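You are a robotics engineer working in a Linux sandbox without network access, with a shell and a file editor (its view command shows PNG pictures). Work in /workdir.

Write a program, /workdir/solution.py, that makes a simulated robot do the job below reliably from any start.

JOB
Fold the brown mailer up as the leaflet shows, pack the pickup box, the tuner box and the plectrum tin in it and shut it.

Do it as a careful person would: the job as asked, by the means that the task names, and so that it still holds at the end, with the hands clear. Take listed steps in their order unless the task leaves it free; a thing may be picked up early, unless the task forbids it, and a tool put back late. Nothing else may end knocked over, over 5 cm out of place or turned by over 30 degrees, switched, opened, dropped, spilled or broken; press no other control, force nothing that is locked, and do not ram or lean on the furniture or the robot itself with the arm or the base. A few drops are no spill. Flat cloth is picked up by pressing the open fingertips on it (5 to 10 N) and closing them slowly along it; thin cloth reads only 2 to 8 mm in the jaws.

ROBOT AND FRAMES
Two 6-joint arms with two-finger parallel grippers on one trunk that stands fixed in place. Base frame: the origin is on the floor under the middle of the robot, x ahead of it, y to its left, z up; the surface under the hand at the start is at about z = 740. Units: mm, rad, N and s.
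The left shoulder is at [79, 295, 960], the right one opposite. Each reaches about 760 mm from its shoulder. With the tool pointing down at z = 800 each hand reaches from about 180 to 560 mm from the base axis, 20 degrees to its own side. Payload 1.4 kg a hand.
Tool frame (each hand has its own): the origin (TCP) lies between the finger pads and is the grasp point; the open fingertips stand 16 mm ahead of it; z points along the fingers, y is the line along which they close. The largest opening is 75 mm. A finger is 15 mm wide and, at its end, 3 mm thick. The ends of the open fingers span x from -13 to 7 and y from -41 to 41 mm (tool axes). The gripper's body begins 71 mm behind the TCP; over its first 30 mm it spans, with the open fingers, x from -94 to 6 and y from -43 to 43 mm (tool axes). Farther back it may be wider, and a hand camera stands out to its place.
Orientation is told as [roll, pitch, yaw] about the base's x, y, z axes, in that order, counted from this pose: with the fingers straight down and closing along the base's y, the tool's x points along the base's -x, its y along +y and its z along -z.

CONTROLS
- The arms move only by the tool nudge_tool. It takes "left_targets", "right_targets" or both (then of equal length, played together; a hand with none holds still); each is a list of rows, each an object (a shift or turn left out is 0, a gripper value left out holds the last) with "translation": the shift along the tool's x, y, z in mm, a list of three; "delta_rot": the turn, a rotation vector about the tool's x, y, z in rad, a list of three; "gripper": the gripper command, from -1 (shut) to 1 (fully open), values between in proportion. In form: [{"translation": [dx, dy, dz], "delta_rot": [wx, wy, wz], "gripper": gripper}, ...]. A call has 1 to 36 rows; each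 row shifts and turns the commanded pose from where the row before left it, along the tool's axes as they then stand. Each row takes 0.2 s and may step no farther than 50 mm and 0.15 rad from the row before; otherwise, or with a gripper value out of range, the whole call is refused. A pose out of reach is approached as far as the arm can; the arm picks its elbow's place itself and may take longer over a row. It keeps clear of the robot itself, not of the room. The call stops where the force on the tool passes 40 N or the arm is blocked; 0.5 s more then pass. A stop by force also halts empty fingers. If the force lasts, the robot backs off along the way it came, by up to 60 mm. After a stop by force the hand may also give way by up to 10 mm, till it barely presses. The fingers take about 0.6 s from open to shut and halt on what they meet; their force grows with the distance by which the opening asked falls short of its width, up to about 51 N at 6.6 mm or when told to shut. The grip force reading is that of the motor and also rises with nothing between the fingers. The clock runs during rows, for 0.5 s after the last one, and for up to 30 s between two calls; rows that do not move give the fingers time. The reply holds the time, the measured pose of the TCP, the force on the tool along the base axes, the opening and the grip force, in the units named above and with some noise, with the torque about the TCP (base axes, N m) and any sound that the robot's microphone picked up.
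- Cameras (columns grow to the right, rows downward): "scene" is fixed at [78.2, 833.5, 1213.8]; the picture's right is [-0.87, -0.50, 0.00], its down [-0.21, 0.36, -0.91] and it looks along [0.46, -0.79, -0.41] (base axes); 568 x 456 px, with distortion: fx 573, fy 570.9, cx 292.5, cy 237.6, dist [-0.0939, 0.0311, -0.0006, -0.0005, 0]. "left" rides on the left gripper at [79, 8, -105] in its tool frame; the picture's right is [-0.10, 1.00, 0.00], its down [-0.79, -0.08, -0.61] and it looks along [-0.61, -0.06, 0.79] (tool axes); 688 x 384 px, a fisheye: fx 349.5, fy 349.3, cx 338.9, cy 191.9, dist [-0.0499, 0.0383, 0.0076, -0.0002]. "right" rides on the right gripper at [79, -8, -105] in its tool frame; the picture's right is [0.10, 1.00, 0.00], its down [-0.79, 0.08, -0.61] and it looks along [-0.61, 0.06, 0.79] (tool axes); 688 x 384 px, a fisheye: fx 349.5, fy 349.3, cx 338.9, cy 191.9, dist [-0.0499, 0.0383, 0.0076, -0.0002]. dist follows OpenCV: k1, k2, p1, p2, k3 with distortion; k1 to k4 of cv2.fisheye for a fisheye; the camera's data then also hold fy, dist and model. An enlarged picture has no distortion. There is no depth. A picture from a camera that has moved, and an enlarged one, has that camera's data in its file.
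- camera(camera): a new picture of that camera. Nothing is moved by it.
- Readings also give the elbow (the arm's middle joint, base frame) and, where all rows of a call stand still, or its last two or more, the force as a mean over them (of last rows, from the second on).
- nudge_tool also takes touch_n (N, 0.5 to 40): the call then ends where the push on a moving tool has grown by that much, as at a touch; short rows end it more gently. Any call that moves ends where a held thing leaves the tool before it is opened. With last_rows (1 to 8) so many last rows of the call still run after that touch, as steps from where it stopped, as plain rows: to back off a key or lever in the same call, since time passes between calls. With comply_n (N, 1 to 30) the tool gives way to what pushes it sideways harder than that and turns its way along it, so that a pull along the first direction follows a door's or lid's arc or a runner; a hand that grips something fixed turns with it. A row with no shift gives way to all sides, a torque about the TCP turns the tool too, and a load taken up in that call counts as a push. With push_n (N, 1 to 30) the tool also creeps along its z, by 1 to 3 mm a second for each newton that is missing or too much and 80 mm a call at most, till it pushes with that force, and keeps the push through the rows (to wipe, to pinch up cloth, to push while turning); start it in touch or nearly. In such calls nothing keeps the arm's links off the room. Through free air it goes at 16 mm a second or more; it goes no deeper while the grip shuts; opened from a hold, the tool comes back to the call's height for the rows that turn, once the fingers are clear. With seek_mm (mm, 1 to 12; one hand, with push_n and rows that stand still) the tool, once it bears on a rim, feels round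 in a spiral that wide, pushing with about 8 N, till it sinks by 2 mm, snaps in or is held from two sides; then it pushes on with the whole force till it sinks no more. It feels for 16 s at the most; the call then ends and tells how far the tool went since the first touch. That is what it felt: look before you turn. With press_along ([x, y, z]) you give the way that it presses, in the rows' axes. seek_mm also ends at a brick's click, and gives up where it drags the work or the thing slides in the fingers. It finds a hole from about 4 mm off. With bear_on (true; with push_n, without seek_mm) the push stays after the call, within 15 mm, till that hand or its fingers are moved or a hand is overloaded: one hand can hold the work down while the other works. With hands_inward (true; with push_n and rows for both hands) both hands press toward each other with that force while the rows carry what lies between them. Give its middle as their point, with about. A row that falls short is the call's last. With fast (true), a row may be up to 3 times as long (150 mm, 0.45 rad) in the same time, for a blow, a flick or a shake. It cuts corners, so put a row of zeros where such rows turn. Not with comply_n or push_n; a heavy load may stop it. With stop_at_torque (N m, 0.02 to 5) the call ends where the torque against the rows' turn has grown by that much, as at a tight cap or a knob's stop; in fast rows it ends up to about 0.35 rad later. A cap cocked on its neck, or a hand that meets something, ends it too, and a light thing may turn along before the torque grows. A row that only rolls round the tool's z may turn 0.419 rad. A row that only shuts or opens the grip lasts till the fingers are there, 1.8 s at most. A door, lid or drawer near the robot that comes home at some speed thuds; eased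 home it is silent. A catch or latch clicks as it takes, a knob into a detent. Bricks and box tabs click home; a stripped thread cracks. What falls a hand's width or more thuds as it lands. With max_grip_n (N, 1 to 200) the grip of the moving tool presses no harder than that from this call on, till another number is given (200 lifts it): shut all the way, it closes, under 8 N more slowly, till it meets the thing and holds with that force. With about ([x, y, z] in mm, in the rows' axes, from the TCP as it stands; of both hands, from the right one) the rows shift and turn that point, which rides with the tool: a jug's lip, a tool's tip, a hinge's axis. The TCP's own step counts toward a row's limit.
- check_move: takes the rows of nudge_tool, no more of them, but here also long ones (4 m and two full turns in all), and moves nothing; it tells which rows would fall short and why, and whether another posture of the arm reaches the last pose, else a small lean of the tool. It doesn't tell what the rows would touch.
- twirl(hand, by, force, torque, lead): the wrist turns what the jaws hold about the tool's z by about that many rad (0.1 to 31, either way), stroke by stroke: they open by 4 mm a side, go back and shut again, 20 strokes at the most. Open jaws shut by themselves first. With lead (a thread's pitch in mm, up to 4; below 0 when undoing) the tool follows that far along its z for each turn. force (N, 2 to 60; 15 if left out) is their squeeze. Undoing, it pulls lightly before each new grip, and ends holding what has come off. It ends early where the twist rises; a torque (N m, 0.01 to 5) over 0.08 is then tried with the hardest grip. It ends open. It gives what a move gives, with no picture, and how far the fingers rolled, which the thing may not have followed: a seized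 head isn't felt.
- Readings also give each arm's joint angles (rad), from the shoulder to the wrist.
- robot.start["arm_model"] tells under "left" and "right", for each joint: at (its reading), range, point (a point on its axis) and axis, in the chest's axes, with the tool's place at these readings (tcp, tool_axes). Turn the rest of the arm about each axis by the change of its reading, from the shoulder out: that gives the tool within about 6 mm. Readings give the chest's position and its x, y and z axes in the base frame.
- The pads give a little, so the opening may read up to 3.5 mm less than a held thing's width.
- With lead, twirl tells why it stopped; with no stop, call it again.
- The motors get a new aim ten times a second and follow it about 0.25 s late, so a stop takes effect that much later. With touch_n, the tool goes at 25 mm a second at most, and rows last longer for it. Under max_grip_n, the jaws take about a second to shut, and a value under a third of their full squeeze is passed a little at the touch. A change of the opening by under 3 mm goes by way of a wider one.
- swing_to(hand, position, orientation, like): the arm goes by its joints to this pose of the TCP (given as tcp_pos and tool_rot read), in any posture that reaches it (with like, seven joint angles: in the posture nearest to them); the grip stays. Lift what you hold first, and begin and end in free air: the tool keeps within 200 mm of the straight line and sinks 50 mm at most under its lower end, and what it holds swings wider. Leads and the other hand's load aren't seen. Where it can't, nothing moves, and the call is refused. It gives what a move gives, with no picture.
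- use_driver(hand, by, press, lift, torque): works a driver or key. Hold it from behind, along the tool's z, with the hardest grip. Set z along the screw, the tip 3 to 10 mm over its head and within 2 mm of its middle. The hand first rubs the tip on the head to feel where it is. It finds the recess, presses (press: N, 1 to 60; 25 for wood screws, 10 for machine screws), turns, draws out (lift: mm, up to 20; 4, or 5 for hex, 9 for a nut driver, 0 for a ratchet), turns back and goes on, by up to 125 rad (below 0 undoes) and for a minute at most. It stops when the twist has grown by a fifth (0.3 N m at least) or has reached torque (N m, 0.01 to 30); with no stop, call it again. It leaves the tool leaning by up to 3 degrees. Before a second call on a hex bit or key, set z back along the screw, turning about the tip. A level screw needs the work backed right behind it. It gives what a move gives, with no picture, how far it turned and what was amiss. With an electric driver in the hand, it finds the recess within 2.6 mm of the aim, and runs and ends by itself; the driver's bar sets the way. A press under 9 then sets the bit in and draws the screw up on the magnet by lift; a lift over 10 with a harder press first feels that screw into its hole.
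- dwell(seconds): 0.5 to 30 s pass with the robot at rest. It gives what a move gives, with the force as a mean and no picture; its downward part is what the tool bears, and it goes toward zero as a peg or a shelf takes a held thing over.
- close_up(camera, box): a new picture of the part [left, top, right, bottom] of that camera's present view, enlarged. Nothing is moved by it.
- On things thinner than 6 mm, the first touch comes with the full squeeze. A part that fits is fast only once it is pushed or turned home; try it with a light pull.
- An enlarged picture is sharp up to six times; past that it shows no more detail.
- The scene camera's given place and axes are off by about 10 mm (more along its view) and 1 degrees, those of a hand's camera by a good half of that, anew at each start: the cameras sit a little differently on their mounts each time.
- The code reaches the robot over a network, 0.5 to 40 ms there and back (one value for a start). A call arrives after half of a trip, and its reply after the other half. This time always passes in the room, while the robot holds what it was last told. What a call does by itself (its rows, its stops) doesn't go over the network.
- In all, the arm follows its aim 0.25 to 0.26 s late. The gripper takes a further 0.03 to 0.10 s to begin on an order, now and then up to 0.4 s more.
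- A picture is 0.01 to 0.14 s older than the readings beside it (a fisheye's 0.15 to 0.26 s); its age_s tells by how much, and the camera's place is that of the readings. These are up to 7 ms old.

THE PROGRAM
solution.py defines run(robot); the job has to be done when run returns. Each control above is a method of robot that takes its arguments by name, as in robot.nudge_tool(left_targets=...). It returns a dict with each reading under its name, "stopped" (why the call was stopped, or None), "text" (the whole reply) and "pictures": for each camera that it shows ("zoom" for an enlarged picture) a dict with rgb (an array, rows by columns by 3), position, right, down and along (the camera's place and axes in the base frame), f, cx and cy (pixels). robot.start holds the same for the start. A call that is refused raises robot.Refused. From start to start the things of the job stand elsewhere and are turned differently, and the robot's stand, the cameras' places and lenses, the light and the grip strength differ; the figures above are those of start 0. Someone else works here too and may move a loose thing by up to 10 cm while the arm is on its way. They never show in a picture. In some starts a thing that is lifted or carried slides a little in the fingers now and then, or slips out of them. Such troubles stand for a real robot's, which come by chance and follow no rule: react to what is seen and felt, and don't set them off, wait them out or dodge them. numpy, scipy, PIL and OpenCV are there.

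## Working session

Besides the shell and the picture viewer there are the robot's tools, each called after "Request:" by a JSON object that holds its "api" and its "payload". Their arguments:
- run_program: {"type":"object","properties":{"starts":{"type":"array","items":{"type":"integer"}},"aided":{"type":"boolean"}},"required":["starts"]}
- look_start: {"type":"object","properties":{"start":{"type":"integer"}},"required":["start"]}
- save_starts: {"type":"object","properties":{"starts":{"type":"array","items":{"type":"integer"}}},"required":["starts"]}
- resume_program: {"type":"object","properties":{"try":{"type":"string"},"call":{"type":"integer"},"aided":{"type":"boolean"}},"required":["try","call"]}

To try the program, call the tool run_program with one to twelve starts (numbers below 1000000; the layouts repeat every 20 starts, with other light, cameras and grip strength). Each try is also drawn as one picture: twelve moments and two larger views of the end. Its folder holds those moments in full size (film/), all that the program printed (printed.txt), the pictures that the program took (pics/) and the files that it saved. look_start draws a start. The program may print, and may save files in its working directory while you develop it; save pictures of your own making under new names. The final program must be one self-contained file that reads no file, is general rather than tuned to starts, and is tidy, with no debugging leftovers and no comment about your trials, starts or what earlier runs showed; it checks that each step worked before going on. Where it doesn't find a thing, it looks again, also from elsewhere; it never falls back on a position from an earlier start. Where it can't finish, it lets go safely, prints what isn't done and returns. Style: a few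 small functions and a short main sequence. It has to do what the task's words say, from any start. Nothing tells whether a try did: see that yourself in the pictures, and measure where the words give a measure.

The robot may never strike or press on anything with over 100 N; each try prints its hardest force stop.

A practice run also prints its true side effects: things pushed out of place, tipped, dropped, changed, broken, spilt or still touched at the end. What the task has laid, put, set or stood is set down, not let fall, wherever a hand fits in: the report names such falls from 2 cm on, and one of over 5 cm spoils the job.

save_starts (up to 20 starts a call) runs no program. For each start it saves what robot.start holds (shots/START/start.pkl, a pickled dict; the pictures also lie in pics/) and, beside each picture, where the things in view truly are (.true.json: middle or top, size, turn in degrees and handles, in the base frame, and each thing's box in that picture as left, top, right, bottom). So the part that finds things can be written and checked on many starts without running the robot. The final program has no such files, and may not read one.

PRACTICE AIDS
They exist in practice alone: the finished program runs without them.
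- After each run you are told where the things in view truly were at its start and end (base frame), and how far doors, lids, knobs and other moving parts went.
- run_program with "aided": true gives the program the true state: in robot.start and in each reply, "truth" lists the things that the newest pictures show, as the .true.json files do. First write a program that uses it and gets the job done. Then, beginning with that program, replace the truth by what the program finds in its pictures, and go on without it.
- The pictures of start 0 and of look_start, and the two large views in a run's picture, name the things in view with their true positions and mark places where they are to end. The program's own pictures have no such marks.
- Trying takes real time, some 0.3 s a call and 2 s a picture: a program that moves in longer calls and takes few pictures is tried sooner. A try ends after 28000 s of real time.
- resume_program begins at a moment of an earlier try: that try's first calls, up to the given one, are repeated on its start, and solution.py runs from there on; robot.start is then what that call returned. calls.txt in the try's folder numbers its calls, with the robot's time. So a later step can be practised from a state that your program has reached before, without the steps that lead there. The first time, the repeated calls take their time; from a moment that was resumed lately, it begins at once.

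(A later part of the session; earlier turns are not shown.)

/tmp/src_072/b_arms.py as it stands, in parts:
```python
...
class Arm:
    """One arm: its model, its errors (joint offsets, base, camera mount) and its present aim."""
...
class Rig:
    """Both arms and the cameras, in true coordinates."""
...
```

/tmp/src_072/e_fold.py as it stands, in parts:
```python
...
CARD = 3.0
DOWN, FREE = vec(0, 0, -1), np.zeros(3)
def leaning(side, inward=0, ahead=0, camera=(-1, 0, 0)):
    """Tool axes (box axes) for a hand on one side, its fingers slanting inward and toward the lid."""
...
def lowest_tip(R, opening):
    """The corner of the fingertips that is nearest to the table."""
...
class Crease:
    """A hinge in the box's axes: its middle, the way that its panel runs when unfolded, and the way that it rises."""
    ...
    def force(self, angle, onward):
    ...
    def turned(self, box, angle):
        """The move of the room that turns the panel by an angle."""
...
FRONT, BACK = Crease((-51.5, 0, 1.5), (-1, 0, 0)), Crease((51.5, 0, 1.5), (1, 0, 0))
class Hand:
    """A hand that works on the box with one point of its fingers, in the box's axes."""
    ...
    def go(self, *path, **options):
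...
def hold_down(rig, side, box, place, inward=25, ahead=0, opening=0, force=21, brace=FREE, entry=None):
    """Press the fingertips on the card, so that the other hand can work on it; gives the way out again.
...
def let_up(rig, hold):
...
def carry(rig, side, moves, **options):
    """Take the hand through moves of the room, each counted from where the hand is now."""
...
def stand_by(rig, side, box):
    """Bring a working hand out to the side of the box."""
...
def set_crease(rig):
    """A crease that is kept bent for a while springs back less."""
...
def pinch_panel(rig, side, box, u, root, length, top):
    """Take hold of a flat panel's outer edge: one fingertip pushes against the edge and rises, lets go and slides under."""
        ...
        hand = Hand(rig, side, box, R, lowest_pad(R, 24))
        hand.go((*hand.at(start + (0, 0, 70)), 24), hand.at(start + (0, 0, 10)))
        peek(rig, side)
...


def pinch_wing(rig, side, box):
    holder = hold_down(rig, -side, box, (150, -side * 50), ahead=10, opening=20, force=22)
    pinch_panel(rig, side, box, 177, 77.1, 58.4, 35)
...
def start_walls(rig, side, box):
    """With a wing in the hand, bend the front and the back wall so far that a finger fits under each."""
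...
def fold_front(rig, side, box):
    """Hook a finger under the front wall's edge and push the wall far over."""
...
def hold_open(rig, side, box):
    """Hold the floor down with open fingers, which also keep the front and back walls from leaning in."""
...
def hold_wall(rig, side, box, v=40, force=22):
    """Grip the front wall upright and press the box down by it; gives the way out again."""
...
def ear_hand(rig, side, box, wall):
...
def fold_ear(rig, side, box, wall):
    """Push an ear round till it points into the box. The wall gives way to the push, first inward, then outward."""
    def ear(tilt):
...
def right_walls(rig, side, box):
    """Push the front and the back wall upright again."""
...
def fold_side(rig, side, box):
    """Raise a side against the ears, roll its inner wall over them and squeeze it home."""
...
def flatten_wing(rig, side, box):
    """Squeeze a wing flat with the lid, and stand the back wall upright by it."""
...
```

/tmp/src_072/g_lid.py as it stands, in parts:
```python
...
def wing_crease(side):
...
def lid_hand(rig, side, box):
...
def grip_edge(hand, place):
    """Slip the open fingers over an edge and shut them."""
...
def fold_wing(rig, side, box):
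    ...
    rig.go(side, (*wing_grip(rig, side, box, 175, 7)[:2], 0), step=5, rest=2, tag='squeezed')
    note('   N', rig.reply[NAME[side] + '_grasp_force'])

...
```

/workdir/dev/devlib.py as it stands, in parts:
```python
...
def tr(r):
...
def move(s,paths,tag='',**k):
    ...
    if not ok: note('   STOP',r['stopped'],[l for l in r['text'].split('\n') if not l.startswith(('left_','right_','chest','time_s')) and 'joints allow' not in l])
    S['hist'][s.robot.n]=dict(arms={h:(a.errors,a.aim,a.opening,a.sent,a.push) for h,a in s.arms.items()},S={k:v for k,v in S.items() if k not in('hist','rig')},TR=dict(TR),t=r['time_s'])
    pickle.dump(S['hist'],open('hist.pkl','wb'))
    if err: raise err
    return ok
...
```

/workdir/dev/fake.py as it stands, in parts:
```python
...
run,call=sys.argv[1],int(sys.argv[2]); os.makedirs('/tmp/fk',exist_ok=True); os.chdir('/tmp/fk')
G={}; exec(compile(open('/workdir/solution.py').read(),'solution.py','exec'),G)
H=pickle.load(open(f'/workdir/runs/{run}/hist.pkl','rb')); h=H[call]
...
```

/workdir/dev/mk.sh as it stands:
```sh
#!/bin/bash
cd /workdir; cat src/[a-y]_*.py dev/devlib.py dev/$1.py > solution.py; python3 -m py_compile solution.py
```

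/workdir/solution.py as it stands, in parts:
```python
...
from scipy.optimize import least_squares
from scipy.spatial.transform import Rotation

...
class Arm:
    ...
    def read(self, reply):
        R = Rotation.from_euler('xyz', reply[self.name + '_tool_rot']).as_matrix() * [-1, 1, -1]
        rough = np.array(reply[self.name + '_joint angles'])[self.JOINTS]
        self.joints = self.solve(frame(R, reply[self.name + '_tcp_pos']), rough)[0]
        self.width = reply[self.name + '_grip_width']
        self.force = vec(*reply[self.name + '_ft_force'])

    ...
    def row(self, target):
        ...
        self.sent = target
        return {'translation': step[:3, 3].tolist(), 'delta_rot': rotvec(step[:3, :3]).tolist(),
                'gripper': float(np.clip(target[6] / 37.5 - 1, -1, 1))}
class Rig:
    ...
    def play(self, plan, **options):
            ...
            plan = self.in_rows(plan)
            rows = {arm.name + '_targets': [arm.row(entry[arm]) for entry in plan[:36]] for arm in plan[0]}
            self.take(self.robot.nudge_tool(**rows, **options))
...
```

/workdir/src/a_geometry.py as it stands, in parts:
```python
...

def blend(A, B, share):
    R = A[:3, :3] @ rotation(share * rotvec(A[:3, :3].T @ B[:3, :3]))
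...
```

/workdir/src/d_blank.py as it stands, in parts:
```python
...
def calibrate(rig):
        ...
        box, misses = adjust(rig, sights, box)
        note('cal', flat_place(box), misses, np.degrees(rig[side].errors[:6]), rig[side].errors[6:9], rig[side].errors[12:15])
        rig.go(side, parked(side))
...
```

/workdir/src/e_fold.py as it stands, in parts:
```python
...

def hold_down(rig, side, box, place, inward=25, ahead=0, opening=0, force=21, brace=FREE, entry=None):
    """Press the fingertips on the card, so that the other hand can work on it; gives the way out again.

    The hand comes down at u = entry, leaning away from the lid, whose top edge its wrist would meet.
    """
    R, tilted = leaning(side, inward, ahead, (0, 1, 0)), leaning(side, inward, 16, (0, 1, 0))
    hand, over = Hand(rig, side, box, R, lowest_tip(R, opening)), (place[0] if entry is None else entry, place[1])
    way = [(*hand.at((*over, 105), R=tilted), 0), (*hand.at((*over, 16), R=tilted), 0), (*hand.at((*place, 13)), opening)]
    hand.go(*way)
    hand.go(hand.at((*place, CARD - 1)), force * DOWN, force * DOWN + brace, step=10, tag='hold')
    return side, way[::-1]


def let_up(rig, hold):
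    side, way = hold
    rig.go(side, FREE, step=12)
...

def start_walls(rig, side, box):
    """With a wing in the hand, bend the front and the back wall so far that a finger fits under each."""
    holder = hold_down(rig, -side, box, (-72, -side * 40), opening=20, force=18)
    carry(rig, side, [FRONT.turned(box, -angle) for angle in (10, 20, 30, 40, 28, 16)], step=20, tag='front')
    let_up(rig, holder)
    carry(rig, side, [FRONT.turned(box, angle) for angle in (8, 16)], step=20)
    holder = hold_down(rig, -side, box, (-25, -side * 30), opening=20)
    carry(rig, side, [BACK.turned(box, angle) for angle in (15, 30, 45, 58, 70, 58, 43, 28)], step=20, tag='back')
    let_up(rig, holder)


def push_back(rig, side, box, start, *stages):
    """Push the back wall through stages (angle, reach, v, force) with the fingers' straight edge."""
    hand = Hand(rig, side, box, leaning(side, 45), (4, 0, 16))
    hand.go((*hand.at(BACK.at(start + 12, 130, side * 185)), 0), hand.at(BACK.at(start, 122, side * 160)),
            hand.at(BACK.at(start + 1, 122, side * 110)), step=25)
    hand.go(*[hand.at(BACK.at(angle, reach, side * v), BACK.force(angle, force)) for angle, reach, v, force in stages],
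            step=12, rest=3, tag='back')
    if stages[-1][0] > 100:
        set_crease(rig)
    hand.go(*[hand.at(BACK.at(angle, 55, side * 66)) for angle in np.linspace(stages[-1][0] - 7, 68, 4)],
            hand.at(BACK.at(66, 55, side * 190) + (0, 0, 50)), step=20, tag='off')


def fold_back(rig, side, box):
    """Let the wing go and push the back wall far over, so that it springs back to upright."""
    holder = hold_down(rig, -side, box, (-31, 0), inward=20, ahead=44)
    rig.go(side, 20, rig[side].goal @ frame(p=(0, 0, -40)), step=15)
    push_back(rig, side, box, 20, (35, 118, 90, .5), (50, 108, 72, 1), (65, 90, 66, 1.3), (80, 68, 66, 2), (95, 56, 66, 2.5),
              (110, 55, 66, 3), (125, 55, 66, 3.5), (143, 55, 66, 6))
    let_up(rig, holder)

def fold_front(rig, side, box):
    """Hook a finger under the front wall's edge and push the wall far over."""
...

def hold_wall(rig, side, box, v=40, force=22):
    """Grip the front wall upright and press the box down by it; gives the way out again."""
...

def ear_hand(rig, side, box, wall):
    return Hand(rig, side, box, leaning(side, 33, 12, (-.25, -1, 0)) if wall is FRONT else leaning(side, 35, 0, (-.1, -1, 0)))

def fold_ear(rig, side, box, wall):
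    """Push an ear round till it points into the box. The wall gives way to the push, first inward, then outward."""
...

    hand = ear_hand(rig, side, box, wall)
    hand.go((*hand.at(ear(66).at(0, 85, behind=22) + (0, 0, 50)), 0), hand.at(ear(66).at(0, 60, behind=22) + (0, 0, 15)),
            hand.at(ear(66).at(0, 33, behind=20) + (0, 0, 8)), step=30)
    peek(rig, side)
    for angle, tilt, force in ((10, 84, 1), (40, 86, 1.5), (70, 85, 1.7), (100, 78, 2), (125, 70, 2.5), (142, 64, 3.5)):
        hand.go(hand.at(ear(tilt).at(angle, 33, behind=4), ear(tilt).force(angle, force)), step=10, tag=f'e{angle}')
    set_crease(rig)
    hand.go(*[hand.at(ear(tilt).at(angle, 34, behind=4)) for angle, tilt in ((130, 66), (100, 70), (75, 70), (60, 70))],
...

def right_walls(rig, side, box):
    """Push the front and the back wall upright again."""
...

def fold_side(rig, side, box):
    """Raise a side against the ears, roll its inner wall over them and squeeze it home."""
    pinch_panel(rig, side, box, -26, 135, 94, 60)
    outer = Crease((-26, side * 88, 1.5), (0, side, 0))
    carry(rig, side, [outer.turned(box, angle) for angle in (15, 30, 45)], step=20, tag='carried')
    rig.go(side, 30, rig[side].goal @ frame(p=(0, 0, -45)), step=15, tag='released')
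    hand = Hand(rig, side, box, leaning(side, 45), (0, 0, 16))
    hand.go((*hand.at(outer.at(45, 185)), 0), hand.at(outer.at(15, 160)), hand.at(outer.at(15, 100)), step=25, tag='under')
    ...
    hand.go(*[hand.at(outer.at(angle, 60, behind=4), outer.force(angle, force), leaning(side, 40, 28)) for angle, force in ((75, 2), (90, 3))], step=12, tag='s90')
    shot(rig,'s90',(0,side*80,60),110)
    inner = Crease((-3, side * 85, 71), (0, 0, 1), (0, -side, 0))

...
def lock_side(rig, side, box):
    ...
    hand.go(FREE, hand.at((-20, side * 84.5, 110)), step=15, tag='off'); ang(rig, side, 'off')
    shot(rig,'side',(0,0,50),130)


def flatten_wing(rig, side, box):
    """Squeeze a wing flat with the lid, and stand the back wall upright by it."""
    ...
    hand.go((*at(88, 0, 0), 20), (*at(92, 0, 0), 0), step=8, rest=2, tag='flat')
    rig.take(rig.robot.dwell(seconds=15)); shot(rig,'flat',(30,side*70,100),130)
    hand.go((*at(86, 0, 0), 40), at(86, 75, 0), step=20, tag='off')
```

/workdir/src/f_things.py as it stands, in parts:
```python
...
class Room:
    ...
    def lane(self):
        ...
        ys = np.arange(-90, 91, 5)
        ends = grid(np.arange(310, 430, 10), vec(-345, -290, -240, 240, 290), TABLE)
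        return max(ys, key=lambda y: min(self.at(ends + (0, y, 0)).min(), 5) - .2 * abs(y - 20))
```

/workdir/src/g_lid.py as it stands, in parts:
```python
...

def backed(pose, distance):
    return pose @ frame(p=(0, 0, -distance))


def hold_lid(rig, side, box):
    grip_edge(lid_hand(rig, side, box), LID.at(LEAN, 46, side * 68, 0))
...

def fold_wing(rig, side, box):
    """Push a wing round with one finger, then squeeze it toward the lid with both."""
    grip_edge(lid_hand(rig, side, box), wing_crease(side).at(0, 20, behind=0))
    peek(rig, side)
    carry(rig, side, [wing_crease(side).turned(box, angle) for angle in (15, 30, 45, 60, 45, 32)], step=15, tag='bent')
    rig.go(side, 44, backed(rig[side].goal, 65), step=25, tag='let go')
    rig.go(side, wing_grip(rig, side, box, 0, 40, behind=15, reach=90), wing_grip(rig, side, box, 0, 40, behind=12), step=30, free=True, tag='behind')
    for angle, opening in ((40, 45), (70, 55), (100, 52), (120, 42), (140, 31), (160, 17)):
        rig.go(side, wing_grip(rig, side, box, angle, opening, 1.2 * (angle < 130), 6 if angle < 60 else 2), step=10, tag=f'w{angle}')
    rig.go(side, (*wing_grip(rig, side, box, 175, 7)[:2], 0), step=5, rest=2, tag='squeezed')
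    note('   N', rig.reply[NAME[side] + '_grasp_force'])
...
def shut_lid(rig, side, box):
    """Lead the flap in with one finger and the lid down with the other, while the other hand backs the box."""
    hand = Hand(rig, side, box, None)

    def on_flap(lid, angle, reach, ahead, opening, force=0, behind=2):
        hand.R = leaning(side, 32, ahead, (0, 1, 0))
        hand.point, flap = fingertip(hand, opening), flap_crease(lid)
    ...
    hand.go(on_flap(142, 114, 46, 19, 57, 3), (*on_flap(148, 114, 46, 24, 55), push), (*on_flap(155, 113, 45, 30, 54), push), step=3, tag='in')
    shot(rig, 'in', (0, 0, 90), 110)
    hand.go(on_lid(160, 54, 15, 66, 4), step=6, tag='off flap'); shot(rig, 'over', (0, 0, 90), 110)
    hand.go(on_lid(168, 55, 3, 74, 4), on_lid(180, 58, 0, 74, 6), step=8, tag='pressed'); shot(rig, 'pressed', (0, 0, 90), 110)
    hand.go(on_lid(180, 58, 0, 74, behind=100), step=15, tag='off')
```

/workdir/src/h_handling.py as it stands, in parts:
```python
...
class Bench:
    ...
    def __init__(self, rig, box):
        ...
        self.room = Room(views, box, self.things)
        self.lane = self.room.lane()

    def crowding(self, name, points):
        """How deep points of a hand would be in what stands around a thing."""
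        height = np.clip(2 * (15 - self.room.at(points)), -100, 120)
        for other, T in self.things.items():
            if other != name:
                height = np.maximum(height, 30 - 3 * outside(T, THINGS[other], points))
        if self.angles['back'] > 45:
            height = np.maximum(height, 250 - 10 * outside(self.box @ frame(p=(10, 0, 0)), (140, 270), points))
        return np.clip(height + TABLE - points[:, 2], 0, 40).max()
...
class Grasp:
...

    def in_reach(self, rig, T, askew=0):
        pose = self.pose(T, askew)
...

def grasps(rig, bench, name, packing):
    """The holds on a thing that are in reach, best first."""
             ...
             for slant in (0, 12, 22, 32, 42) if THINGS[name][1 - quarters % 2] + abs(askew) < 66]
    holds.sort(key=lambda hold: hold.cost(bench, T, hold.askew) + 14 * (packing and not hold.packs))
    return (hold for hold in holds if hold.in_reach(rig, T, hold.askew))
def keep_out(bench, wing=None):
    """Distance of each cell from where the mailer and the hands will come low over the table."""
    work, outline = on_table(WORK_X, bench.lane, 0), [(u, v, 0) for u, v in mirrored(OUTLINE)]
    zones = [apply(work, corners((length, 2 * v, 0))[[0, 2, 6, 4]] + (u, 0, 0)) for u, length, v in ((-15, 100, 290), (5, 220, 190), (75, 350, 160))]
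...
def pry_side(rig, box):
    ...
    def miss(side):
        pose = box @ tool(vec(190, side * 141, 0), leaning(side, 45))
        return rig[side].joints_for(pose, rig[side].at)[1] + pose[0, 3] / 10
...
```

```bash
cd /workdir; python3 - <<'E'
def sub(p,a,b,n=1):
    s=open(p).read(); assert a in s,(p,a); open(p,'w').write(s.replace(a,b) if n==0 else s.replace(a,b,n))
def cut(p,a,b,new=''):
    s=open(p).read(); i=s.index(a); j=s.index(b,i) if b else len(s); open(p,'w').write(s[:i]+new+s[j:])
sub('src/d_blank.py',"""        note('cal',""","""        middle = apply(box, grid(np.arange(-45, 110, 5), np.arange(-70, 70, 5), 3))
        rig[side].card = np.nanmedian([[view.sample(image, middle) for image in (view.warmth, view.redness)]
                                       for view, _ in sights if view.arm.side == side], (0, 2, 3))
        note('cal',""")
sub('src/f_things.py',"""        ends = grid(np.arange(310, 430, 10), vec(-345, -290, -240, 240, 290), TABLE)
        return max(ys, key=lambda y: min(self.at(ends + (0, y, 0)).min(), 5) - .2 * abs(y - 20))""",
"""        ends = grid(np.arange(310, 430, 10), vec(-345, -290, -240, 240, 290), TABLE)
        return max(ys, key=lambda y: np.minimum([self.at(ends + (0, y - more, 0)).min() for more in (0, 30)], 5) @ (1, .4) - .2 * abs(y - 20))""")
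p='src/e_fold.py'
cut(p,"def hold_down(","def let_up(",'''def hold_down(rig, side, box, place, inward=25, ahead=0, opening=0, force=21, brace=FREE, entry=None):
    """Press the fingertips on the card, so that the other hand can work on it; gives the way out again.

    With an entry the hand comes down at that u, leaning away from the lid, whose top edge its wrist would meet.
    """
    R = leaning(side, inward, ahead, (0, 1, 0))
    tilted, over = (R, place) if entry is None else (leaning(side, inward, 16, (0, 1, 0)), (entry, place[1]))
    hand = Hand(rig, side, box, R, lowest_tip(R, opening))
    way = [(*hand.at((*over, 105), R=tilted), 0), (*hand.at((*over, 16), R=tilted), 0), (*hand.at((*place, 13)), opening)]
    hand.go(*way)
    hand.go(hand.at((*place, CARD - 1)), force * DOWN, force * DOWN + brace, step=10, tag='hold')
    return side, way[::-1]


''')
cut(p,"def start_walls(","def fold_front(",'''def start_walls(rig, side, box):
    """With a wing in the hand, bend the front and the back wall so far that a finger fits under each."""
    holder = hold_down(rig, -side, box, (-72, -side * 40), opening=20, force=18)
    carry(rig, side, [FRONT.turned(box, -angle) for angle in (10, 20, 30, 40, 28, 16)], step=20, tag='front')
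    let_up(rig, holder)
    carry(rig, side, [FRONT.turned(box, angle) for angle in (8, 16)], step=20)
    holder = hold_down(rig, -side, box, (-25, -side * 30), opening=20)
    carry(rig, side, [BACK.turned(box, angle) for angle in (15, 30, 45, 58, 70)], step=20, tag='back')
    set_crease(rig)
    carry(rig, side, [BACK.turned(box, angle) for angle in (-14, -28)], step=20, tag='eased')
    let_up(rig, holder)


def fold_back(rig, side, box, angles):
    """Push the back wall far over with the fingers' straight edge, so that it springs back to upright."""
    def at(angle, reach, v, force=0):
        return hand.at(BACK.at(angle, reach, side * v), BACK.force(angle, force))

    holder = hold_down(rig, -side, box, (-31, 0), inward=20, ahead=44)
    hand, start = Hand(rig, side, box, leaning(side, 45), (4, 0, 16)), min(angles['back'] - 7, 55)
    hand.go((*at(start + 8, 110, 185), 0), at(start, 105, 160), at(start + 1, 105, 110), step=25, tag='under')
    stages = ((40, 105, 90, .5), (54, 100, 72, 1), (66, 88, 66, 1.3), (80, 68, 66, 2), (95, 56, 66, 2.5), (110, 55, 66, 3),
              (125, 55, 66, 3.5), (143, 55, 66, 6))
    hand.go(*[at(*stage) for stage in stages if stage[0] > start + 3], step=12, rest=3, tag='back')
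    set_crease(rig)
    hand.go(*[at(angle, 55, 66) for angle in (136, 113, 90, 68)], hand.at(BACK.at(66, 55, side * 190) + (0, 0, 50)), step=20, tag='off')
    let_up(rig, holder)


''')
cut(p,"def right_walls(","def fold_side(")
cut(p,"def hold_wall(","def ear_hand(",'''def hold_wall(rig, side, box, angles):
    """Grip the front wall, stand it upright and press the box down by it; gives the way out again."""
    hand, u = Hand(rig, side, box, leaning(side, 42, 0, (0, 1, 0))), FRONT.at(angles['front'], 50)[0] + 3
    hand.go((*hand.at((u, side * 80, 115)), 56), hand.at((u, side * 40, 44)), step=30)
    hand.go((*hand.at((-56, side * 40, 44)), 24), (*hand.at((-51.5, side * 40, 44)), 0), step=6, rest=2, tag='grip')
    if rig[side].width < 1:
        raise Failed('the front wall is not in the fingers')
    hand.go(22 * DOWN, step=10, tag='hold')
    return side, [(*hand.at((-54, side * 40, 44)), 36), hand.at((-56, side * 80, 115))]


''')
sub(p,"def fold_ear(rig, side, box, wall):","def fold_ear(rig, side, box, wall, lean=66):")
sub(p,"""    hand = ear_hand(rig, side, box, wall)
    hand.go((*hand.at(ear(66).at(0, 85, behind=22) + (0, 0, 50)), 0), hand.at(ear(66).at(0, 60, behind=22) + (0, 0, 15)),
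            hand.at(ear(66).at(0, 33, behind=20) + (0, 0, 8)), step=30)
    peek(rig, side)
""","""    hand, flat = ear_hand(rig, side, box, wall), ear(min(lean, 66))
    hand.go((*hand.at(flat.at(0, 85, behind=22) + (0, 0, 50)), 0), hand.at(flat.at(0, 60, behind=22) + (0, 0, 15)),
            hand.at(flat.at(0, 33, behind=20) + (0, 0, 8)), step=30)
""")
sub(p,"""    for angle, tilt, force in ((10, 84, 1), (40, 86, 1.5), (70, 85, 1.7), (100, 78, 2), (125, 70, 2.5), (142, 64, 3.5)):
        hand.go(hand.at(ear(tilt).at(angle, 33, behind=4), ear(tilt).force(angle, force)), step=10, tag=f'e{angle}')
""","""    stages = ((10, 84, 1), (40, 86, 1.5), (70, 85, 1.7), (100, 78, 2), (125, 70, 2.5), (142, 64, 3.5))
    hand.go(*[hand.at(ear(tilt).at(angle, 33, behind=4), ear(tilt).force(angle, force)) for angle, tilt, force in stages], step=10, rest=2, tag='ear')
""")
sub(p,'''def fold_side(rig, side, box):
    """Raise a side against the ears, roll its inner wall over them and squeeze it home."""
    pinch_panel(rig, side, box, -26, 135, 94, 60)
    outer = Crease((-26, side * 88, 1.5), (0, side, 0))
    carry(rig, side, [outer.turned(box, angle) for angle in (15, 30, 45)], step=20, tag='carried')
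    rig.go(side, 30, rig[side].goal @ frame(p=(0, 0, -45)), step=15, tag='released')
''','''def fold_side(rig, side, box, angles):
    """Raise a side against the ears, roll its inner wall over them and squeeze it home."""
    outer = Crease((-26, side * 88, 1.5), (0, side, 0))
    if angles[NAME[side] + ' outer'] < 20:
        pinch_panel(rig, side, box, -26, 135, 94, 60)
        carry(rig, side, [outer.turned(box, angle) for angle in (15, 30, 45)], step=20, tag='carried')
        rig.go(side, 30, backed(rig[side].goal, 45), step=15, tag='released')
''')
sub(p,"    shot(rig,'s90',(0,side*80,60),110)\n","")
sub(p,"    shot(rig,'side',(0,0,50),130)\n","")
sub(p,"def flatten_wing(rig, side, box):","def flatten_wing(rig, side, box, angles):")
sub(p,"""    hand = Hand(rig, side, box, None)
    hand.go((*at(80, 75, -12), 75), at(80, 0, -12), step=30, tag='around')
    peek(rig, side)
""","""    hand, start = Hand(rig, side, box, None), np.clip(angles['back'] + 5, 65, 85)
    hand.go((*at(start, 75, -12), 75), at(start, 0, -12), step=30, tag='around')
""")
sub(p,"; shot(rig,'flat',(30,side*70,100),130)","")
p='src/g_lid.py'
cut(p,"def backed(","def hold_lid(")
sub('src/a_geometry.py',"def blend(","def backed(pose, distance):\n    return pose @ frame(p=(0, 0, -distance))\n\n\ndef blend(")
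sub(p,'''def fold_wing(rig, side, box):
    """Push a wing round with one finger, then squeeze it toward the lid with both."""
    grip_edge(lid_hand(rig, side, box), wing_crease(side).at(0, 20, behind=0))
    peek(rig, side)
    carry(rig, side, [wing_crease(side).turned(box, angle) for angle in (15, 30, 45, 60, 45, 32)], step=15, tag='bent')
    rig.go(side, 44, backed(rig[side].goal, 65), step=25, tag='let go')
''','''def fold_wing(rig, side, box, angles):
    """Break in a wing's crease, push the wing round with one finger, then squeeze it toward the lid with both."""
    if angles[NAME[side] + ' wing'] < 25:
        grip_edge(lid_hand(rig, side, box), wing_crease(side).at(0, 20, behind=0))
        carry(rig, side, [wing_crease(side).turned(box, angle) for angle in (15, 30, 45, 60, 45, 32)], step=15, tag='bent')
        rig.go(side, 44, backed(rig[side].goal, 65), step=25, tag='let go')
''')
sub(p,"""    for angle, opening in ((40, 45), (70, 55), (100, 52), (120, 42), (140, 31), (160, 17)):
        rig.go(side, wing_grip(rig, side, box, angle, opening, 1.2 * (angle < 130), 6 if angle < 60 else 2), step=10, tag=f'w{angle}')
""","""    rig.go(side, *[wing_grip(rig, side, box, angle, opening, 1.2 * (angle < 130), 6 if angle < 60 else 2)
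                   for angle, opening in ((40, 45), (70, 55), (100, 52), (120, 42), (140, 31), (160, 17))], step=10, tag='round')
""")
sub(p,"""    shot(rig, 'in', (0, 0, 90), 110)
""","""    shot(rig, 'in', (0, 0, 90), 110)
""")
sub(p,"; shot(rig, 'over', (0, 0, 90), 110)",""); sub(p,"; shot(rig, 'pressed', (0, 0, 90), 110)","")
p='src/h_handling.py'
sub(p,"""        self.lane = self.room.lane()
""","""        self.lane = self.room.lane()
        self.station = on_table(WORK_X, self.lane, 0)

    def look(self, rig, *sides):
        \"\"\"Bring the given hands, or both, to where they see the mailer, and find its place and angles anew.\"\"\"
        sides = sides or NAME
        place = np.maximum(self.box[:3, 3] + (-50, 0, 165), (290, -np.inf, 0))
        rig.move({side: [tool(place + (0, side * 170, 0), leaning(side, 30, 18)), 75] for side in sides}, free=True, rest=1)
        self.box, self.angles = sight_mailer(rig, [rig.look(side) for side in sides], self.box, self.angles)
""")
sub(p,"work, outline = on_table(WORK_X, bench.lane, 0),","work, outline = bench.station,")
open(p,'a').write('''

def beside(bench, side, R=None):
    """A pose beside the mailer, at which a hand may turn freely."""
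    return frame(leaning(side) if R is None else R, (335, bench.lane + side * 260, TABLE + 135))


def still_there(rig, bench, side, name):
    """Look at a thing from nearby and note its place; False if that is not where it was."""
    before = bench.things[name]
    share, T = sight_thing(rig.look(side), name)
    note('   sight', name, share * 100., flat_place(T) if share else '', truthing(name))
    if share < .55:
        T = search_thing(rig, name, bench.lane)
    T = bench.things[name] = min((T, spun(T, 180)), key=lambda T: gap(T, before)[1])
    return share >= .55 and np.less(gap(T, before), (12, .2)).all()


def pick(rig, bench, name, penalty):
    """Take a thing up; gives the hold. One that will not do for packing counts as worse by the penalty."""
    for _ in range(6):
        hold = next(grasps(rig, bench, name, penalty), None)
        if hold is None:
            raise Failed(f'the {name} is out of reach')
        side, pose = hold.side, hold.pose(bench.things[name], hold.askew)
        note('pick', name, side, hold.quarters, hold.askew, hold.slant, hold.cost(bench, bench.things[name], hold.askew))
        rig.move({side: [(beside(bench, side), hold.opening), beside(bench, side, pose[:3, :3])], -side: [parked(-side)]})
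        for distance in (90, 45):
            rig.go(side, backed(hold.pose(bench.things[name], hold.askew), distance), free=True)
            if not still_there(rig, bench, side, name):
                break
        else:
            T = bench.things[name]
            rig.go(side, hold.pose(T, hold.askew), step=10)
            rig.go(side, 0, rest=2, tag='grasped')
            hold.hold[::2, 3] = (inverse(spun(T, 90 * hold.quarters + hold.askew)) @ rig[side].pose)[::2, 3]
            if hold.is_kept(rig):
                carry(rig, side, [frame(p=(0, 0, 38))], step=15, tag='lifted')
                if hold.is_kept(rig):
                    return hold
        rig.go(side, hold.opening, backed(pose, 90), beside(bench, side, pose[:3, :3]))
    raise Failed(f'the {name} could not be taken up')


def set_down(rig, hold, pose):
    """Lower a held thing till it bears, let it go and draw the fingers back a little."""
    rig.go(hold.side, pose, 3 * DOWN, step=6, tag='set')
    rig.go(hold.side, FREE, hold.width + 9, rest=2)
    rig.go(hold.side, backed(pose, 30), step=10, tag='left')


def put_aside(rig, bench, hold, spare):
    side, spot = hold.side, free_spot(rig, bench, hold, spare)
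    ends = [spun(bench.things[hold.name], 90 * hold.quarters + hold.askew), spun(spot, 90 * hold.quarters)]
    way = [frame(p=(0, 0, 38)) @ T @ hold.hold for T in (on_table(*np.mean([flat_place(T) for T in ends], 0)), ends[1])]
    rig.go(side, *way, step=25, free=True, tag='aside')
    pose = hold.pose(spot)
    if hold.is_kept(rig):
        set_down(rig, hold, pose)
    bench.things[hold.name] = spot
    rig.go(side, (backed(pose, 90), 75), rest=1)
    still_there(rig, bench, side, hold.name)
    rig.go(side, beside(bench, side, pose[:3, :3]), beside(bench, side))


def put_in(rig, bench, hold, level):
    """Bring a thing into the mailer from the front and set it down at a level; True if it is then seen there."""
    def at(u, v, w, ahead):
        R = turn((0, 1, 0), -ahead) @ turn((0, 0, 1), -90 * side)
        return bench.box @ tool(vec(u, side * v, w), R, vec(0, 0, THINGS[hold.name][2] / 2)) @ hold.hold

    side, here = hold.side, rig[hold.side].goal
    way = [beside(bench, side), at(-35, 190, 110, 15), at(-25, 70, 105, 20), at(0, 0, 95, 20)]
    rig.go(side, backed(here, 50), beside(bench, side, here[:3, :3]), *way, step=30, free=True, tag='over')
    if hold.is_kept(rig):
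        rig.go(side, at(10, 0, max(50, level + 25), 16), step=10, free=True, tag='in')
        set_down(rig, hold, at(13, 0, level + 10, 12))
        rig.go(side, at(8, 0, level + 55, 16), step=15)
    rig.go(side, way[-1], (at(-20, 10, 125, 20), 75), step=25, rest=1)
    share, T = sight_thing(rig.look(side), hold.name, level)
    note('   packed', hold.name, share * 100., flat_place(inverse(bench.box) @ T) if share else '', truthing(hold.name))
    rig.go(side, *way[-2::-1])
    return share > .3 and outside(bench.box, (70, 110), T[:3, 3]) == 0
''')
sub(p,'''    def in_reach(self, rig''','''    def is_kept(self, rig):
        return abs(rig[self.side].width - self.width) < 7

    def in_reach(self, rig''')
sub(p,"def grasps(rig, bench, name, packing):","def grasps(rig, bench, name, penalty):")
sub(p,"14 * (packing and not hold.packs)","penalty * (not hold.packs)")
open('src/y_main.py','w').write('''

# ---------------------------------------------------------------- the job

def draw_back(rig):
    """Let go and take both hands out of the work, along their fingers."""
    for side, arm in rig.arms.items():
        arm.relax()
        for way in (arm.width + 14 * (arm.width > 1), backed(arm.goal, 35), frame(p=(0, 0, 30)) @ backed(arm.goal, 80)):
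            try:
                rig.go(side, way, step=15)
            except Failed:
                continue


def attempt(rig, bench, job, step, done):
    """Take a step till a look shows that it has worked."""
    for count in range(4):
        note('==', job, count, rig.reply['time_s']); S['job'] = job; mark(rig, bench)
        try:
            step()
        except Failed as trouble:
            note('TROUBLE', str(trouble)[:150]); shot(rig, 'trouble', (0, 0, 70), 190)
            draw_back(rig)
        bench.look(rig)
        if done(bench.angles):
            return
    raise Failed(job)


def in_the_way(rig, bench):
    """The things that lie where the work will be, the worst first, and the map of that."""
    spare = keep_out(bench, pry_side(rig, bench.box))
    margins = {name: bench.room.at(footprint(name, T), spare).min() for name, T in bench.things.items()}
    return sorted((name for name in margins if margins[name] < 3), key=margins.get), spare


def make_room(rig, bench):
    names, spare = in_the_way(rig, bench)
    for name in names:
        put_aside(rig, bench, pick(rig, bench, name, 0), spare)


def drag(rig, bench, side, target):
    """Slide the mailer to a place by the panel that a hand holds."""
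    for _ in range(3):
        bench.look(rig, -side)
        if np.less(gap(bench.box, target), (9, .06)).all():
            return
        carry(rig, side, [blend(bench.box, target, share) @ inverse(bench.box) for share in (.25, .5, .75, 1)], step=12, tag='dragged')
        bench.box = target


def restation(rig, bench):
    """Bring a mailer that has strayed back to its station, by its raised lid."""
    if np.greater(gap(bench.box, bench.station), (22, .17)).any():
        side = LEFT if bench.angles['left wing'] < bench.angles['right wing'] else RIGHT
        hold_lid(rig, side, bench.box)
        drag(rig, bench, side, bench.station)
        rig.go(side, 44, backed(rig[side].goal, 105), step=25)
        bench.look(rig)


def raise_back(rig, bench):
    side = pry_side(rig, bench.box)
    if bench.angles['back'] < 18:
        pinch_wing(rig, side, bench.box)
        drag(rig, bench, side, flat_station(bench))
        start_walls(rig, side, bench.box)
        drag(rig, bench, side, bench.station)
        rig.go(side, 24, backed(rig[side].goal, 55), step=15)
        bench.look(rig)
    fold_back(rig, side, bench.box, bench.angles)


def raise_front(rig, bench):
    restation(rig, bench)
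    fold_front(rig, RIGHT, bench.box)


def turn_ears(rig, bench, side):
    restation(rig, bench)
    holder = hold_open(rig, -side, bench.box)
    bench.look(rig, side)
    for name, wall in (('front', FRONT), ('back', BACK)):
        if bench.angles[f'{NAME[side]} {name} ear'] < 72:
            fold_ear(rig, side, bench.box, wall, bench.angles[name])
    stand_by(rig, side, bench.box)
    let_up(rig, holder)


def raise_side(rig, bench, side):
    restation(rig, bench)
    holder = hold_wall(rig, -side, bench.box, bench.angles)
    bench.look(rig, side)
    if bench.angles[NAME[side] + ' wing'] > 11 or bench.angles['back'] < 79:
        flatten_wing(rig, side, bench.box, bench.angles)
        bench.look(rig, side)
    fold_side(rig, side, bench.box, bench.angles)
    stand_by(rig, side, bench.box)
    let_up(rig, holder)


def pack(rig, bench, name):
    restation(rig, bench)
    hold = pick(rig, bench, name, 20)
    if not hold.packs:
        put_aside(rig, bench, hold, keep_out(bench))
        hold = pick(rig, bench, name, 100)
    if hold.packs and put_in(rig, bench, hold, CARD + sum(size[2] for key, size in THINGS.items() if key not in bench.things)):
        del bench.things[name]


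def fold_wings(rig, bench):
    fresh = max(bench.angles['left wing'], bench.angles['right wing']) < 25
    if fresh:
        restation(rig, bench)
        hold_lid(rig, LEFT, bench.box)
        bench.look(rig, RIGHT)
    fold_wing(rig, RIGHT, bench.box, bench.angles)
    if fresh:
        rig.go(LEFT, 40, backed(rig[LEFT].goal, 95), step=25, free=True)
    bench.look(rig, LEFT)
    fold_wing(rig, LEFT, bench.box, bench.angles)
    set_crease(rig)
    leave_wings(rig, bench.box)


def shut(rig, bench):
    holder = hold_rim(rig, LEFT, bench.box)
    bench.look(rig, RIGHT)
    if bench.angles['flap'] < 20:
        crease_flap(rig, RIGHT, bench.box)
        bench.look(rig, RIGHT)
    shut_lid(rig, RIGHT, bench.box)
    let_up(rig, holder)
    rig.go(RIGHT, bench.box @ tool(vec(-60, -60, 225), leaning(RIGHT, 35, 10, (0, 1, 0))))


def steps(rig, bench):
    """The job's steps: what each is, how it is taken and how to tell that it has worked."""
    yield 'making room', lambda: make_room(rig, bench), lambda a: not in_the_way(rig, bench)[0]
    yield 'the back wall', lambda: raise_back(rig, bench), lambda a: a['back'] > 72
    yield 'the front wall', lambda: raise_front(rig, bench), lambda a: a['front'] > 72
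    for side, name in NAME.items():
        yield f'the {name} ears', lambda: turn_ears(rig, bench, side), lambda a: min(a[name + ' front ear'], a[name + ' back ear']) >= 72
    for side, name in reversed(NAME.items()):
        yield f'the {name} side', lambda: raise_side(rig, bench, side), lambda a: a[name + ' outer'] > 80 and a[name + ' inner'] > 70
    for thing in THINGS:
        yield f'packing the {thing}', lambda: pack(rig, bench, thing), lambda a: thing not in bench.things
    yield "the lid's wings", lambda: fold_wings(rig, bench), lambda a: min(a['left wing'], a['right wing']) > 88
    yield 'shutting the lid', lambda: shut(rig, bench), lambda a: a['back'] + a['lid'] > 170
''')
p='dev/devlib.py'
open(p,'a').write('''
LONG={'front':'front wall','back':'back wall','lid':'lid','flap':'tuck flap',**{f'{n} {a}':f'{n} {b}' for n in('left','right') for a,b in(('front ear','front ear'),('back ear','back ear'),('outer','outer wall'),('top','wall top'),('inner','inner wall'),('wing','lid wing'))}}
def truthing(name):
    tr(S['rig'].robot.last); t=TR.get(name)
    return '' if not t else 'true '+str(flat_place(S['W']@on_table(*t['centre'][:2],t['yaw'])))+f" z{t['centre'][2]} t{t['tilt']}"
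_look=Rig.look
def look(s,side):
    v=_look(s,side); v.n=s.robot.n; v.t=tr(s.robot.last); v.seen=[t['name'].replace('brown mailer ','') for t in s.robot.last.get('truth',[])]
    if v.t: note(f'[{v.n}]pic',v.t)
    return v
Rig.look=look
LOOKS=[]
def true_mailer(): return truebox(),{k:now(v) for k,v in LONG.items()}
def record(rig,views,box,angles,out):
    LOOKS.append(dict(job=S.get('job'),prior=(box,dict(angles)),out=out,true=true_mailer() if TR else None,TR=dict(TR),W=S.get('W'),hands={h:(a.pose,a.width) for h,a in rig.arms.items()},card={h:a.card for h,a in rig.arms.items()},
        views=[dict(n=v.n,side=v.arm.side,pose=v.pose,seen=v.seen,picture={**v.picture,'rgb':cv2.imencode('.png',v.picture['rgb'])[1]}) for v in views]))
    with open('looks.pkl','ab') as f: pickle.dump(LOOKS.pop(),f)
_sight=globals().get('sight_mailer')
def sight_mailer(rig,views,box,angles):
    out=true_mailer() if S.get('aid') else _sight(rig,views,box,angles)
    record(rig,views,box,angles,out); S['box']=out[0]
    note(f'[{rig.robot.n}]look',flat_place(out[0]),*[f'{short(k)}={v:.0f}' for k,v in out[1].items() if abs(v)>2]); return out
def mark(rig,bench):
    S['marks']={**S.get('marks',{}),rig.robot.n:S['job']}; note('   mark',rig.robot.n)
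    pickle.dump(dict(bench=bench.__dict__|{'room':bench.room.room},card={h:a.card for h,a in rig.arms.items()},arms={h:(a.errors,a.aim,a.opening,a.sent,a.push) for h,a in rig.arms.items()},S={k:v for k,v in S.items() if k not in('hist','rig')},TR=dict(TR)),open(f'mark{rig.robot.n}.pkl','wb'))
def restore(robot,run,call):
    rig=S['rig']=Rig(Spy(robot)); S['hist']={}; M=pickle.load(open(f'/workdir/runs/{run}/mark{call}.pkl','rb')); S.update(M['S']); TR.update(M['TR']); rig.robot.n=call
    for h,a in rig.arms.items(): a.errors,a.aim,a.opening,a.sent,a.push=M['arms'][h]; a.card=M['card'][h]
    b=Bench.__new__(Bench); b.__dict__.update(M['bench']); b.room=Room.__new__(Room); b.room.room=M['bench']['room']
    return rig,b
def job(robot,aid=1,run=None,call=None,until=None):
    if run: rig,bench=restore(robot,run,call); skip=S['job']
    else: rig=begin(robot); bench=Bench(rig,S['box']); skip=None; note('lane',bench.lane)
    S['aid']=aid; S['strict']=0
    try:
        for st in steps(rig,bench):
            if st[0]==until: S['job']=until; mark(rig,bench); break
            if skip and st[0]!=skip: continue
            skip=None; attempt(rig,bench,*st)
        note('DONE',rig.reply['time_s'])
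    except Failed as e: note('FAILED',str(e)[:80],rig.reply['time_s'])
    shot(rig,'end',(0,0,70),190)
''')
sub(p,"""    S['hist'][s.robot.n]=dict(arms={h:(a.errors,a.aim,a.opening,a.sent,a.push) for h,a in s.arms.items()},S={k:v for k,v in S.items() if k not in('hist','rig')},TR=dict(TR),t=r['time_s'])
    pickle.dump(S['hist'],open('hist.pkl','wb'))
""","")
open('dev/e27.py','w').write("def run(robot): job(robot,1,until='the right side')\n")
E
dev/mk.sh e27; grep -n "peek\|shot(" src/*.py | cut -c1-120
```

```text
src/e_fold.py:112:        peek(rig, side)
src/e_fold.py:172:    peek(rig, side)
src/g_lid.py:53:    peek(rig, side)
src/g_lid.py:106:    peek(rig, side)
src/g_lid.py:111:    shot(rig, 'in', (0, 0, 90), 110)
src/y_main.py:23:            note('TROUBLE', str(trouble)[:150]); shot(rig, 'trouble', (0, 0, 70), 190)
```

```bash
cd /workdir; sed -i '/^ *peek(rig, side)$/d' src/e_fold.py src/g_lid.py; cat > dev/dry.py <<'E'
"""dry.py [starts]: whole job with perfect arms and scripted outcomes; prints reach misses"""
import sys,pickle,os,numpy as np,glob
os.makedirs('/tmp/fk',exist_ok=True); os.chdir('/tmp/fk')
def one(n):
    G={}; exec(compile(open('/workdir/solution.py').read(),'solution.py','exec'),G); S=G['S']; S['fake']=1
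    st=pickle.load(open(f"/workdir/shots/{n}/start.pkl",'rb')); D=pickle.load(open(f'/workdir/runs/073_start{n}/views.pkl','rb'))
    class Fake:
        Refused=ValueError
        def __init__(s): s.arms={sd:G['Arm'](sd,st) for sd in(1,-1)}; s.t=0; s.start={**st,**s.reply()}
        def reply(s):
            r={'stopped':None,'text':'','time_s':float(s.t)}
            for a in s.arms.values():
                T=a.chain(a.joints)[0]; n=a.name; q=np.zeros(7); q[a.JOINTS]=a.joints
                r.update({n+'_tcp_pos':T[:3,3],n+'_tool_rot':G['Rotation'].from_matrix(T[:3,:3]*[-1,1,-1]).as_euler('xyz'),n+'_joint angles':q,n+'_grip_width':a.width,n+'_ft_force':[0,0,0],n+'_grasp_force':0})
            return r
        def dwell(s,seconds): s.t+=seconds; return s.reply()
        def nudge_tool(s,**k):
            for a in s.arms.values():
                for row in k.get(a.name+'_targets',[]):
                    t,w=np.array(row['translation']),np.array(row.get('delta_rot',[0,0,0]))
                    assert np.linalg.norm(t)<=50 and np.linalg.norm(w)<=.15,row
                    a.joints=a.solve(a.chain(a.joints)[0]@G['offset'](np.r_[t,w]),a.joints)[0]
                    if "gripper" in row: a.width=max(2,(row["gripper"]+1)*37.5)
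            s.t+=.5+.2*max(len(v) for q,v in k.items() if 'targets' in q); return s.reply()
    rig=S['rig']=G['Rig'](G['Spy'](Fake()))
    for h in(1,-1): rig[h].errors=D['errors'][h]; rig[h].card=(0,0)
    C=pickle.load(open('/workdir/dev/benches.pkl','rb'))[n]; B=G['Bench']; b=B.__new__(B); b.things=C['things']; b.box=S['box']=D['box']; b.angles=dict.fromkeys(G['PANELS'],0)
    b.room=G['Room'].__new__(G['Room']); b.room.room=C['room']; b.lane=b.room.lane(); b.station=G['on_table'](G['WORK_X'],b.lane,0)
    A=dict(b.angles); N=G['NAME']; LV={}
    def wrap(f,g):
        o=G[f]
        def w(*a,**k): r=o(*a,**k); A.update(g(*a)); return r
        G[f]=w
    wrap('start_walls',lambda *a:{'back':38,'front':13,'left wing':24,'right wing':24}); wrap('fold_back',lambda *a:{'back':83}); wrap('fold_front',lambda *a:{'front':83})
    wrap('fold_ear',lambda r,s,bx,w,*a:{f"{N[s]} {'front' if w is G['FRONT'] else 'back'} ear":82,'front':66,'back':66}); wrap('flatten_wing',lambda r,s,*a:{N[s]+' wing':9,'back':85})
    wrap('fold_side',lambda r,s,*a:{N[s]+' outer':90,N[s]+' inner':90,N[s]+' top':88}); wrap('fold_wing',lambda r,s,*a:{N[s]+' wing':100}); wrap('crease_flap',lambda *a:{'flap':42,'lid':20}); wrap('shut_lid',lambda *a:{'lid':93,'flap':88})
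    G['sight_mailer']=lambda rig,v,box,ang:(S.__setitem__('box',box),(box,dict(A)))[1]; G['Rig'].look=lambda s,side:None; G['truthing']=lambda n:''; G['mark']=lambda *a:0
    G['sight_thing']=lambda v,name,level=0:(1.,b.box if level else b.things[name]); G['Grasp'].is_kept=lambda *a:True
    try:
        for s in G['steps'](rig,b): G['attempt'](rig,b,*s)
    finally:
        L=open('log.txt').read().split('\n'); out=[]; job=''
        for i,l in enumerate(L):
            if l.startswith('=='): job=l[3:20]
            if l.startswith('['): tag=l.split()[0].split(']')[1]
            if 'FAR' in l:
                import re; m=float(re.search(r'\] ([\d.]+) \[',l)[1])
                if m>4: out.append(f"{job.rsplit(' ',2)[0]}/{tag if L[i-1][0]=='[' else '?'}:{l.split()[2][0]}{m:.0f}")
            if 'TROUBLE' in l: out.append(l[:50])
        print(n,'lane',b.lane,'t',round(rig.reply['time_s']),'calls',rig.robot.n,'; '.join(out),flush=True)
for n in map(int,sys.argv[1:] or '0 1 2 3 5 7 9 11 12 13 14 17'.split()): one(n)
E
cat > /tmp/mkb.py <<'E'
from load import *
C=pickle.load(open('/tmp/rooms.pkl','rb')); O={}
for d in RUNS:
    D,arms,V=load(d); th=dict(C[d][0]); O[int(d.split('start')[1])]=dict(things=th,room=Room(V,D['box'],th).room)
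pickle.dump(O,open('/workdir/dev/benches.pkl','wb'))
E
dev/py /tmp/mkb.py; dev/mk.sh e27; time python3 dev/dry.py 0
```

```text
0 lane 20 t 826 calls 285 shutting the/c126:r12
real	0m26.196s
user	0m25.980s
sys	0m0.083s
```

```bash
cd /workdir; sed -i "s#os.makedirs('/tmp/fk',exist_ok=True); os.chdir('/tmp/fk')#d='/tmp/fk'+''.join(sys.argv[1:2]); os.makedirs(d,exist_ok=True); os.chdir(d)#" dev/dry.py; export OMP_NUM_THREADS=1; (python3 dev/dry.py 1 2 3 5 7 > /tmp/d1 2>&1 & python3 dev/dry.py 9 11 12 13 14 17 > /tmp/d2 2>&1; wait); cat /tmp/d1 /tmp/d2
```

```text
1 lane -35 t 834 calls 296 the right side/around:r6; shutting the/c126:r13
2 lane 25 t 810 calls 275 the back wall/?:r84; the back wall/hold:r82; the back wall/pinch:r8; the back wall/?:r16; shutting the/c126:r10
3 lane 15 t 832 calls 296 shutting the/c126:r14
5 lane -35 t 825 calls 286 the right side/around:r6; shutting the/c126:r12
7 lane 20 t 825 calls 286 shutting the/c126:r14
9 lane 75 t 821 calls 285 the right side/flat:r6; the right side/off:r5; the lid's/?:l10; shutting the/c126:r5
11 lane 30 t 804 calls 273 shutting the/c126:r13
12 lane -35 t 795 calls 270 the right side/around:r5; shutting the/c126:r13
13 lane -75 t 826 calls 286 the back wall/?:l4; the right side/around:r12; the lid's/gripped:r9; shutting the/bear:r10; shutting the/c126:r11
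14 lane -10 t 805 calls 274 shutting the/c126:r13
17 lane 20 t 818 calls 284 shutting the/c126:r11
```

```bash
cd /workdir; cat > /tmp/t6.py <<'E'
from clear import *
import json
for n in range(20):
    st=pickle.load(open(f'/workdir/shots/{n}/start.pkl','rb')); A={s:Arm(s,st) for s in NAME}
    t=[t for f in glob.glob(f'/workdir/shots/{n}/pics/*.true.json') for t in (lambda j:j if isinstance(j,list) else list(j.values())[0])(json.load(open(f))) if t['name']=='brown mailer'][0]
    B=on_table(*t['centre'][:2],t['yaw']+90); s=pry_side(A,B); m=lambda h,T:round(A[h].joints_for(T,A[h].at)[1])
    W=[m(s,B@tool(vec(177,s*v,w),leaning(s,45,a))) for a in (0,) for v,w in ((142,70),(142,0),(105,30))]
    out=[]
    for u,v,inw,ah,yaw in ((150,50,25,10,1),(150,50,25,10,0),(150,50,30,25,0),(140,30,30,30,0),(135,10,35,30,0)):
        F=B@frame(p=(u,-s*v,0)); F=F if yaw else frame(p=F[:3,3])
        out.append(max(m(-s,F@tool(vec(0,0,w),leaning(-s,inw,ah,(0,1,0)))) for w in (0,105)))
    print(n,flat_place(B),s,W,out)
E
dev/py /tmp/t6.py
```

```text
Traceback (most recent call last):
  File "/tmp/t6.py", line 5, in <module>
    t=[t for f in glob.glob(f'/workdir/shots/{n}/pics/*.true.json') for t in (lambda j:j if isinstance(j,list) else list(j.values())[0])(json.load(open(f))) if t['name']=='brown mailer'][0]
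                                                                             ~~~~~~~~~~~~~~~~~~~~~~~~~~~~~~~~~~~~~~~~~~~~~~~~~~~~~~~~~~~^^^^^^^^^^^^^^^^^^^^
TypeError: 'float' object is not iterable
```

```bash
cd /workdir; python3 -c "
import json,glob
j=json.load(open(glob.glob('/workdir/shots/0/pics/*scene*.true.json')[0])); print(list(j.keys()))"; sed -i "s/(lambda j:j if isinstance(j,list) else list(j.values())\[0\])/(lambda j:[v for v in j.values() if isinstance(v,list)][0])/" /tmp/t6.py; dev/py /tmp/t6.py
```

```text
['time_s', 'things']
0 [378. 131. -22.] -1 [0, 0, 0] [0, 0, 0, 0, 0]
1 [295.  -7.  -4.] -1 [0, 0, 0] [0, 0, 0, 0, 0]
2 [373.   4.  33.] 1 [0, 0, 0] [86, 0, 0, 0, 0]
3 [311.  18. -22.] -1 [0, 0, 0] [0, 0, 0, 0, 0]
4 [350.  23.   2.] 1 [0, 0, 0] [0, 0, 0, 0, 0]
5 [351.  14.  12.] 1 [0, 0, 0] [0, 0, 0, 0, 0]
6 [374.  -3.   6.] 1 [0, 0, 0] [0, 0, 0, 0, 0]
7 [371. -60.   6.] 1 [0, 0, 0] [0, 0, 0, 0, 0]
8 [371.  98.   1.] 1 [53, 4, 0] [0, 0, 0, 0, 0]
9 [267.   1. -17.] -1 [0, 0, 0] [0, 0, 0, 0, 0]
10 [395.  80. -14.] -1 [0, 0, 0] [0, 0, 0, 0, 0]
11 [306.  58.   1.] 1 [0, 0, 0] [0, 0, 0, 0, 0]
12 [317. -33.  -2.] -1 [0, 0, 0] [0, 0, 0, 0, 0]
13 [351. -18. -31.] -1 [0, 0, 0] [2, 0, 0, 0, 0]
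14 [406. -94.  14.] 1 [0, 0, 0] [0, 0, 0, 0, 0]
15 [315. -21.  19.] 1 [0, 0, 0] [0, 0, 0, 0, 0]
16 [309.  84.  -6.] -1 [0, 0, 0] [0, 0, 0, 0, 0]
17 [281.  31.  -7.] -1 [0, 0, 0] [0, 0, 0, 0, 0]
18 [305. -50. -11.] -1 [0, 0, 0] [0, 0, 0, 0, 0]
19 [289.  92. -12.] -1 [0, 0, 0] [0, 0, 0, 0, 0]
```

```bash
cd /workdir; cat > dev/ed.py <<'E'
def sub(p,a,b,n=1):
    p='/workdir/'+p; s=open(p).read(); assert a in s,(p,a); open(p,'w').write(s.replace(a,b) if n==0 else s.replace(a,b,n))
def cut(p,a,b,new=''):
    p='/workdir/'+p; s=open(p).read(); i=s.index(a); j=s.index(b,i+1) if b else len(s); open(p,'w').write(s[:i]+new+s[j:])
E
dev/py - <<'E'
from ed import *
sub('src/e_fold.py',"hold_down(rig, -side, box, (150, -side * 50), ahead=10, opening=20, force=22)","hold_down(rig, -side, frame(p=apply(box, (150, -side * 50, 0))), (0, 0), ahead=10, opening=20, force=22)")
sub('src/e_fold.py',"hand.at(start + (0, 0, 70))","hand.at(start + (0, 0, 50))")
sub('src/h_handling.py',"vec(190, side * 141, 0)","vec(180, side * 141, 50)")
sub('src/y_main.py',"range(4):\n        note('=='","range(S.get('tries', 4)):\n        note('=='")
sub('dev/devlib.py',"S['aid']=aid;","S['aid']=aid; S['tries']=tries;")
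sub('dev/devlib.py',"until=None):","until=None,tries=2):")
sub('dev/devlib.py',"    else: rig=begin(robot); bench=Bench(rig,S['box']); skip=None; note('lane',bench.lane)\n","    else:\n        rig=begin(robot); S['strict']=0; bench=Bench(rig,S['box']); skip=None; note('lane',bench.lane)\n        for n,T in bench.things.items(): note('   thing',n,flat_place(T),truthing(n))\n")
open('/workdir/dev/e27.py','w').write("def run(robot): job(robot,1)\n")
E
dev/mk.sh e27; python3 dev/dry.py 2
```

```text
2 lane 25 t 808 calls 275 the back wall/pinch:r11; shutting the/c126:r10
```

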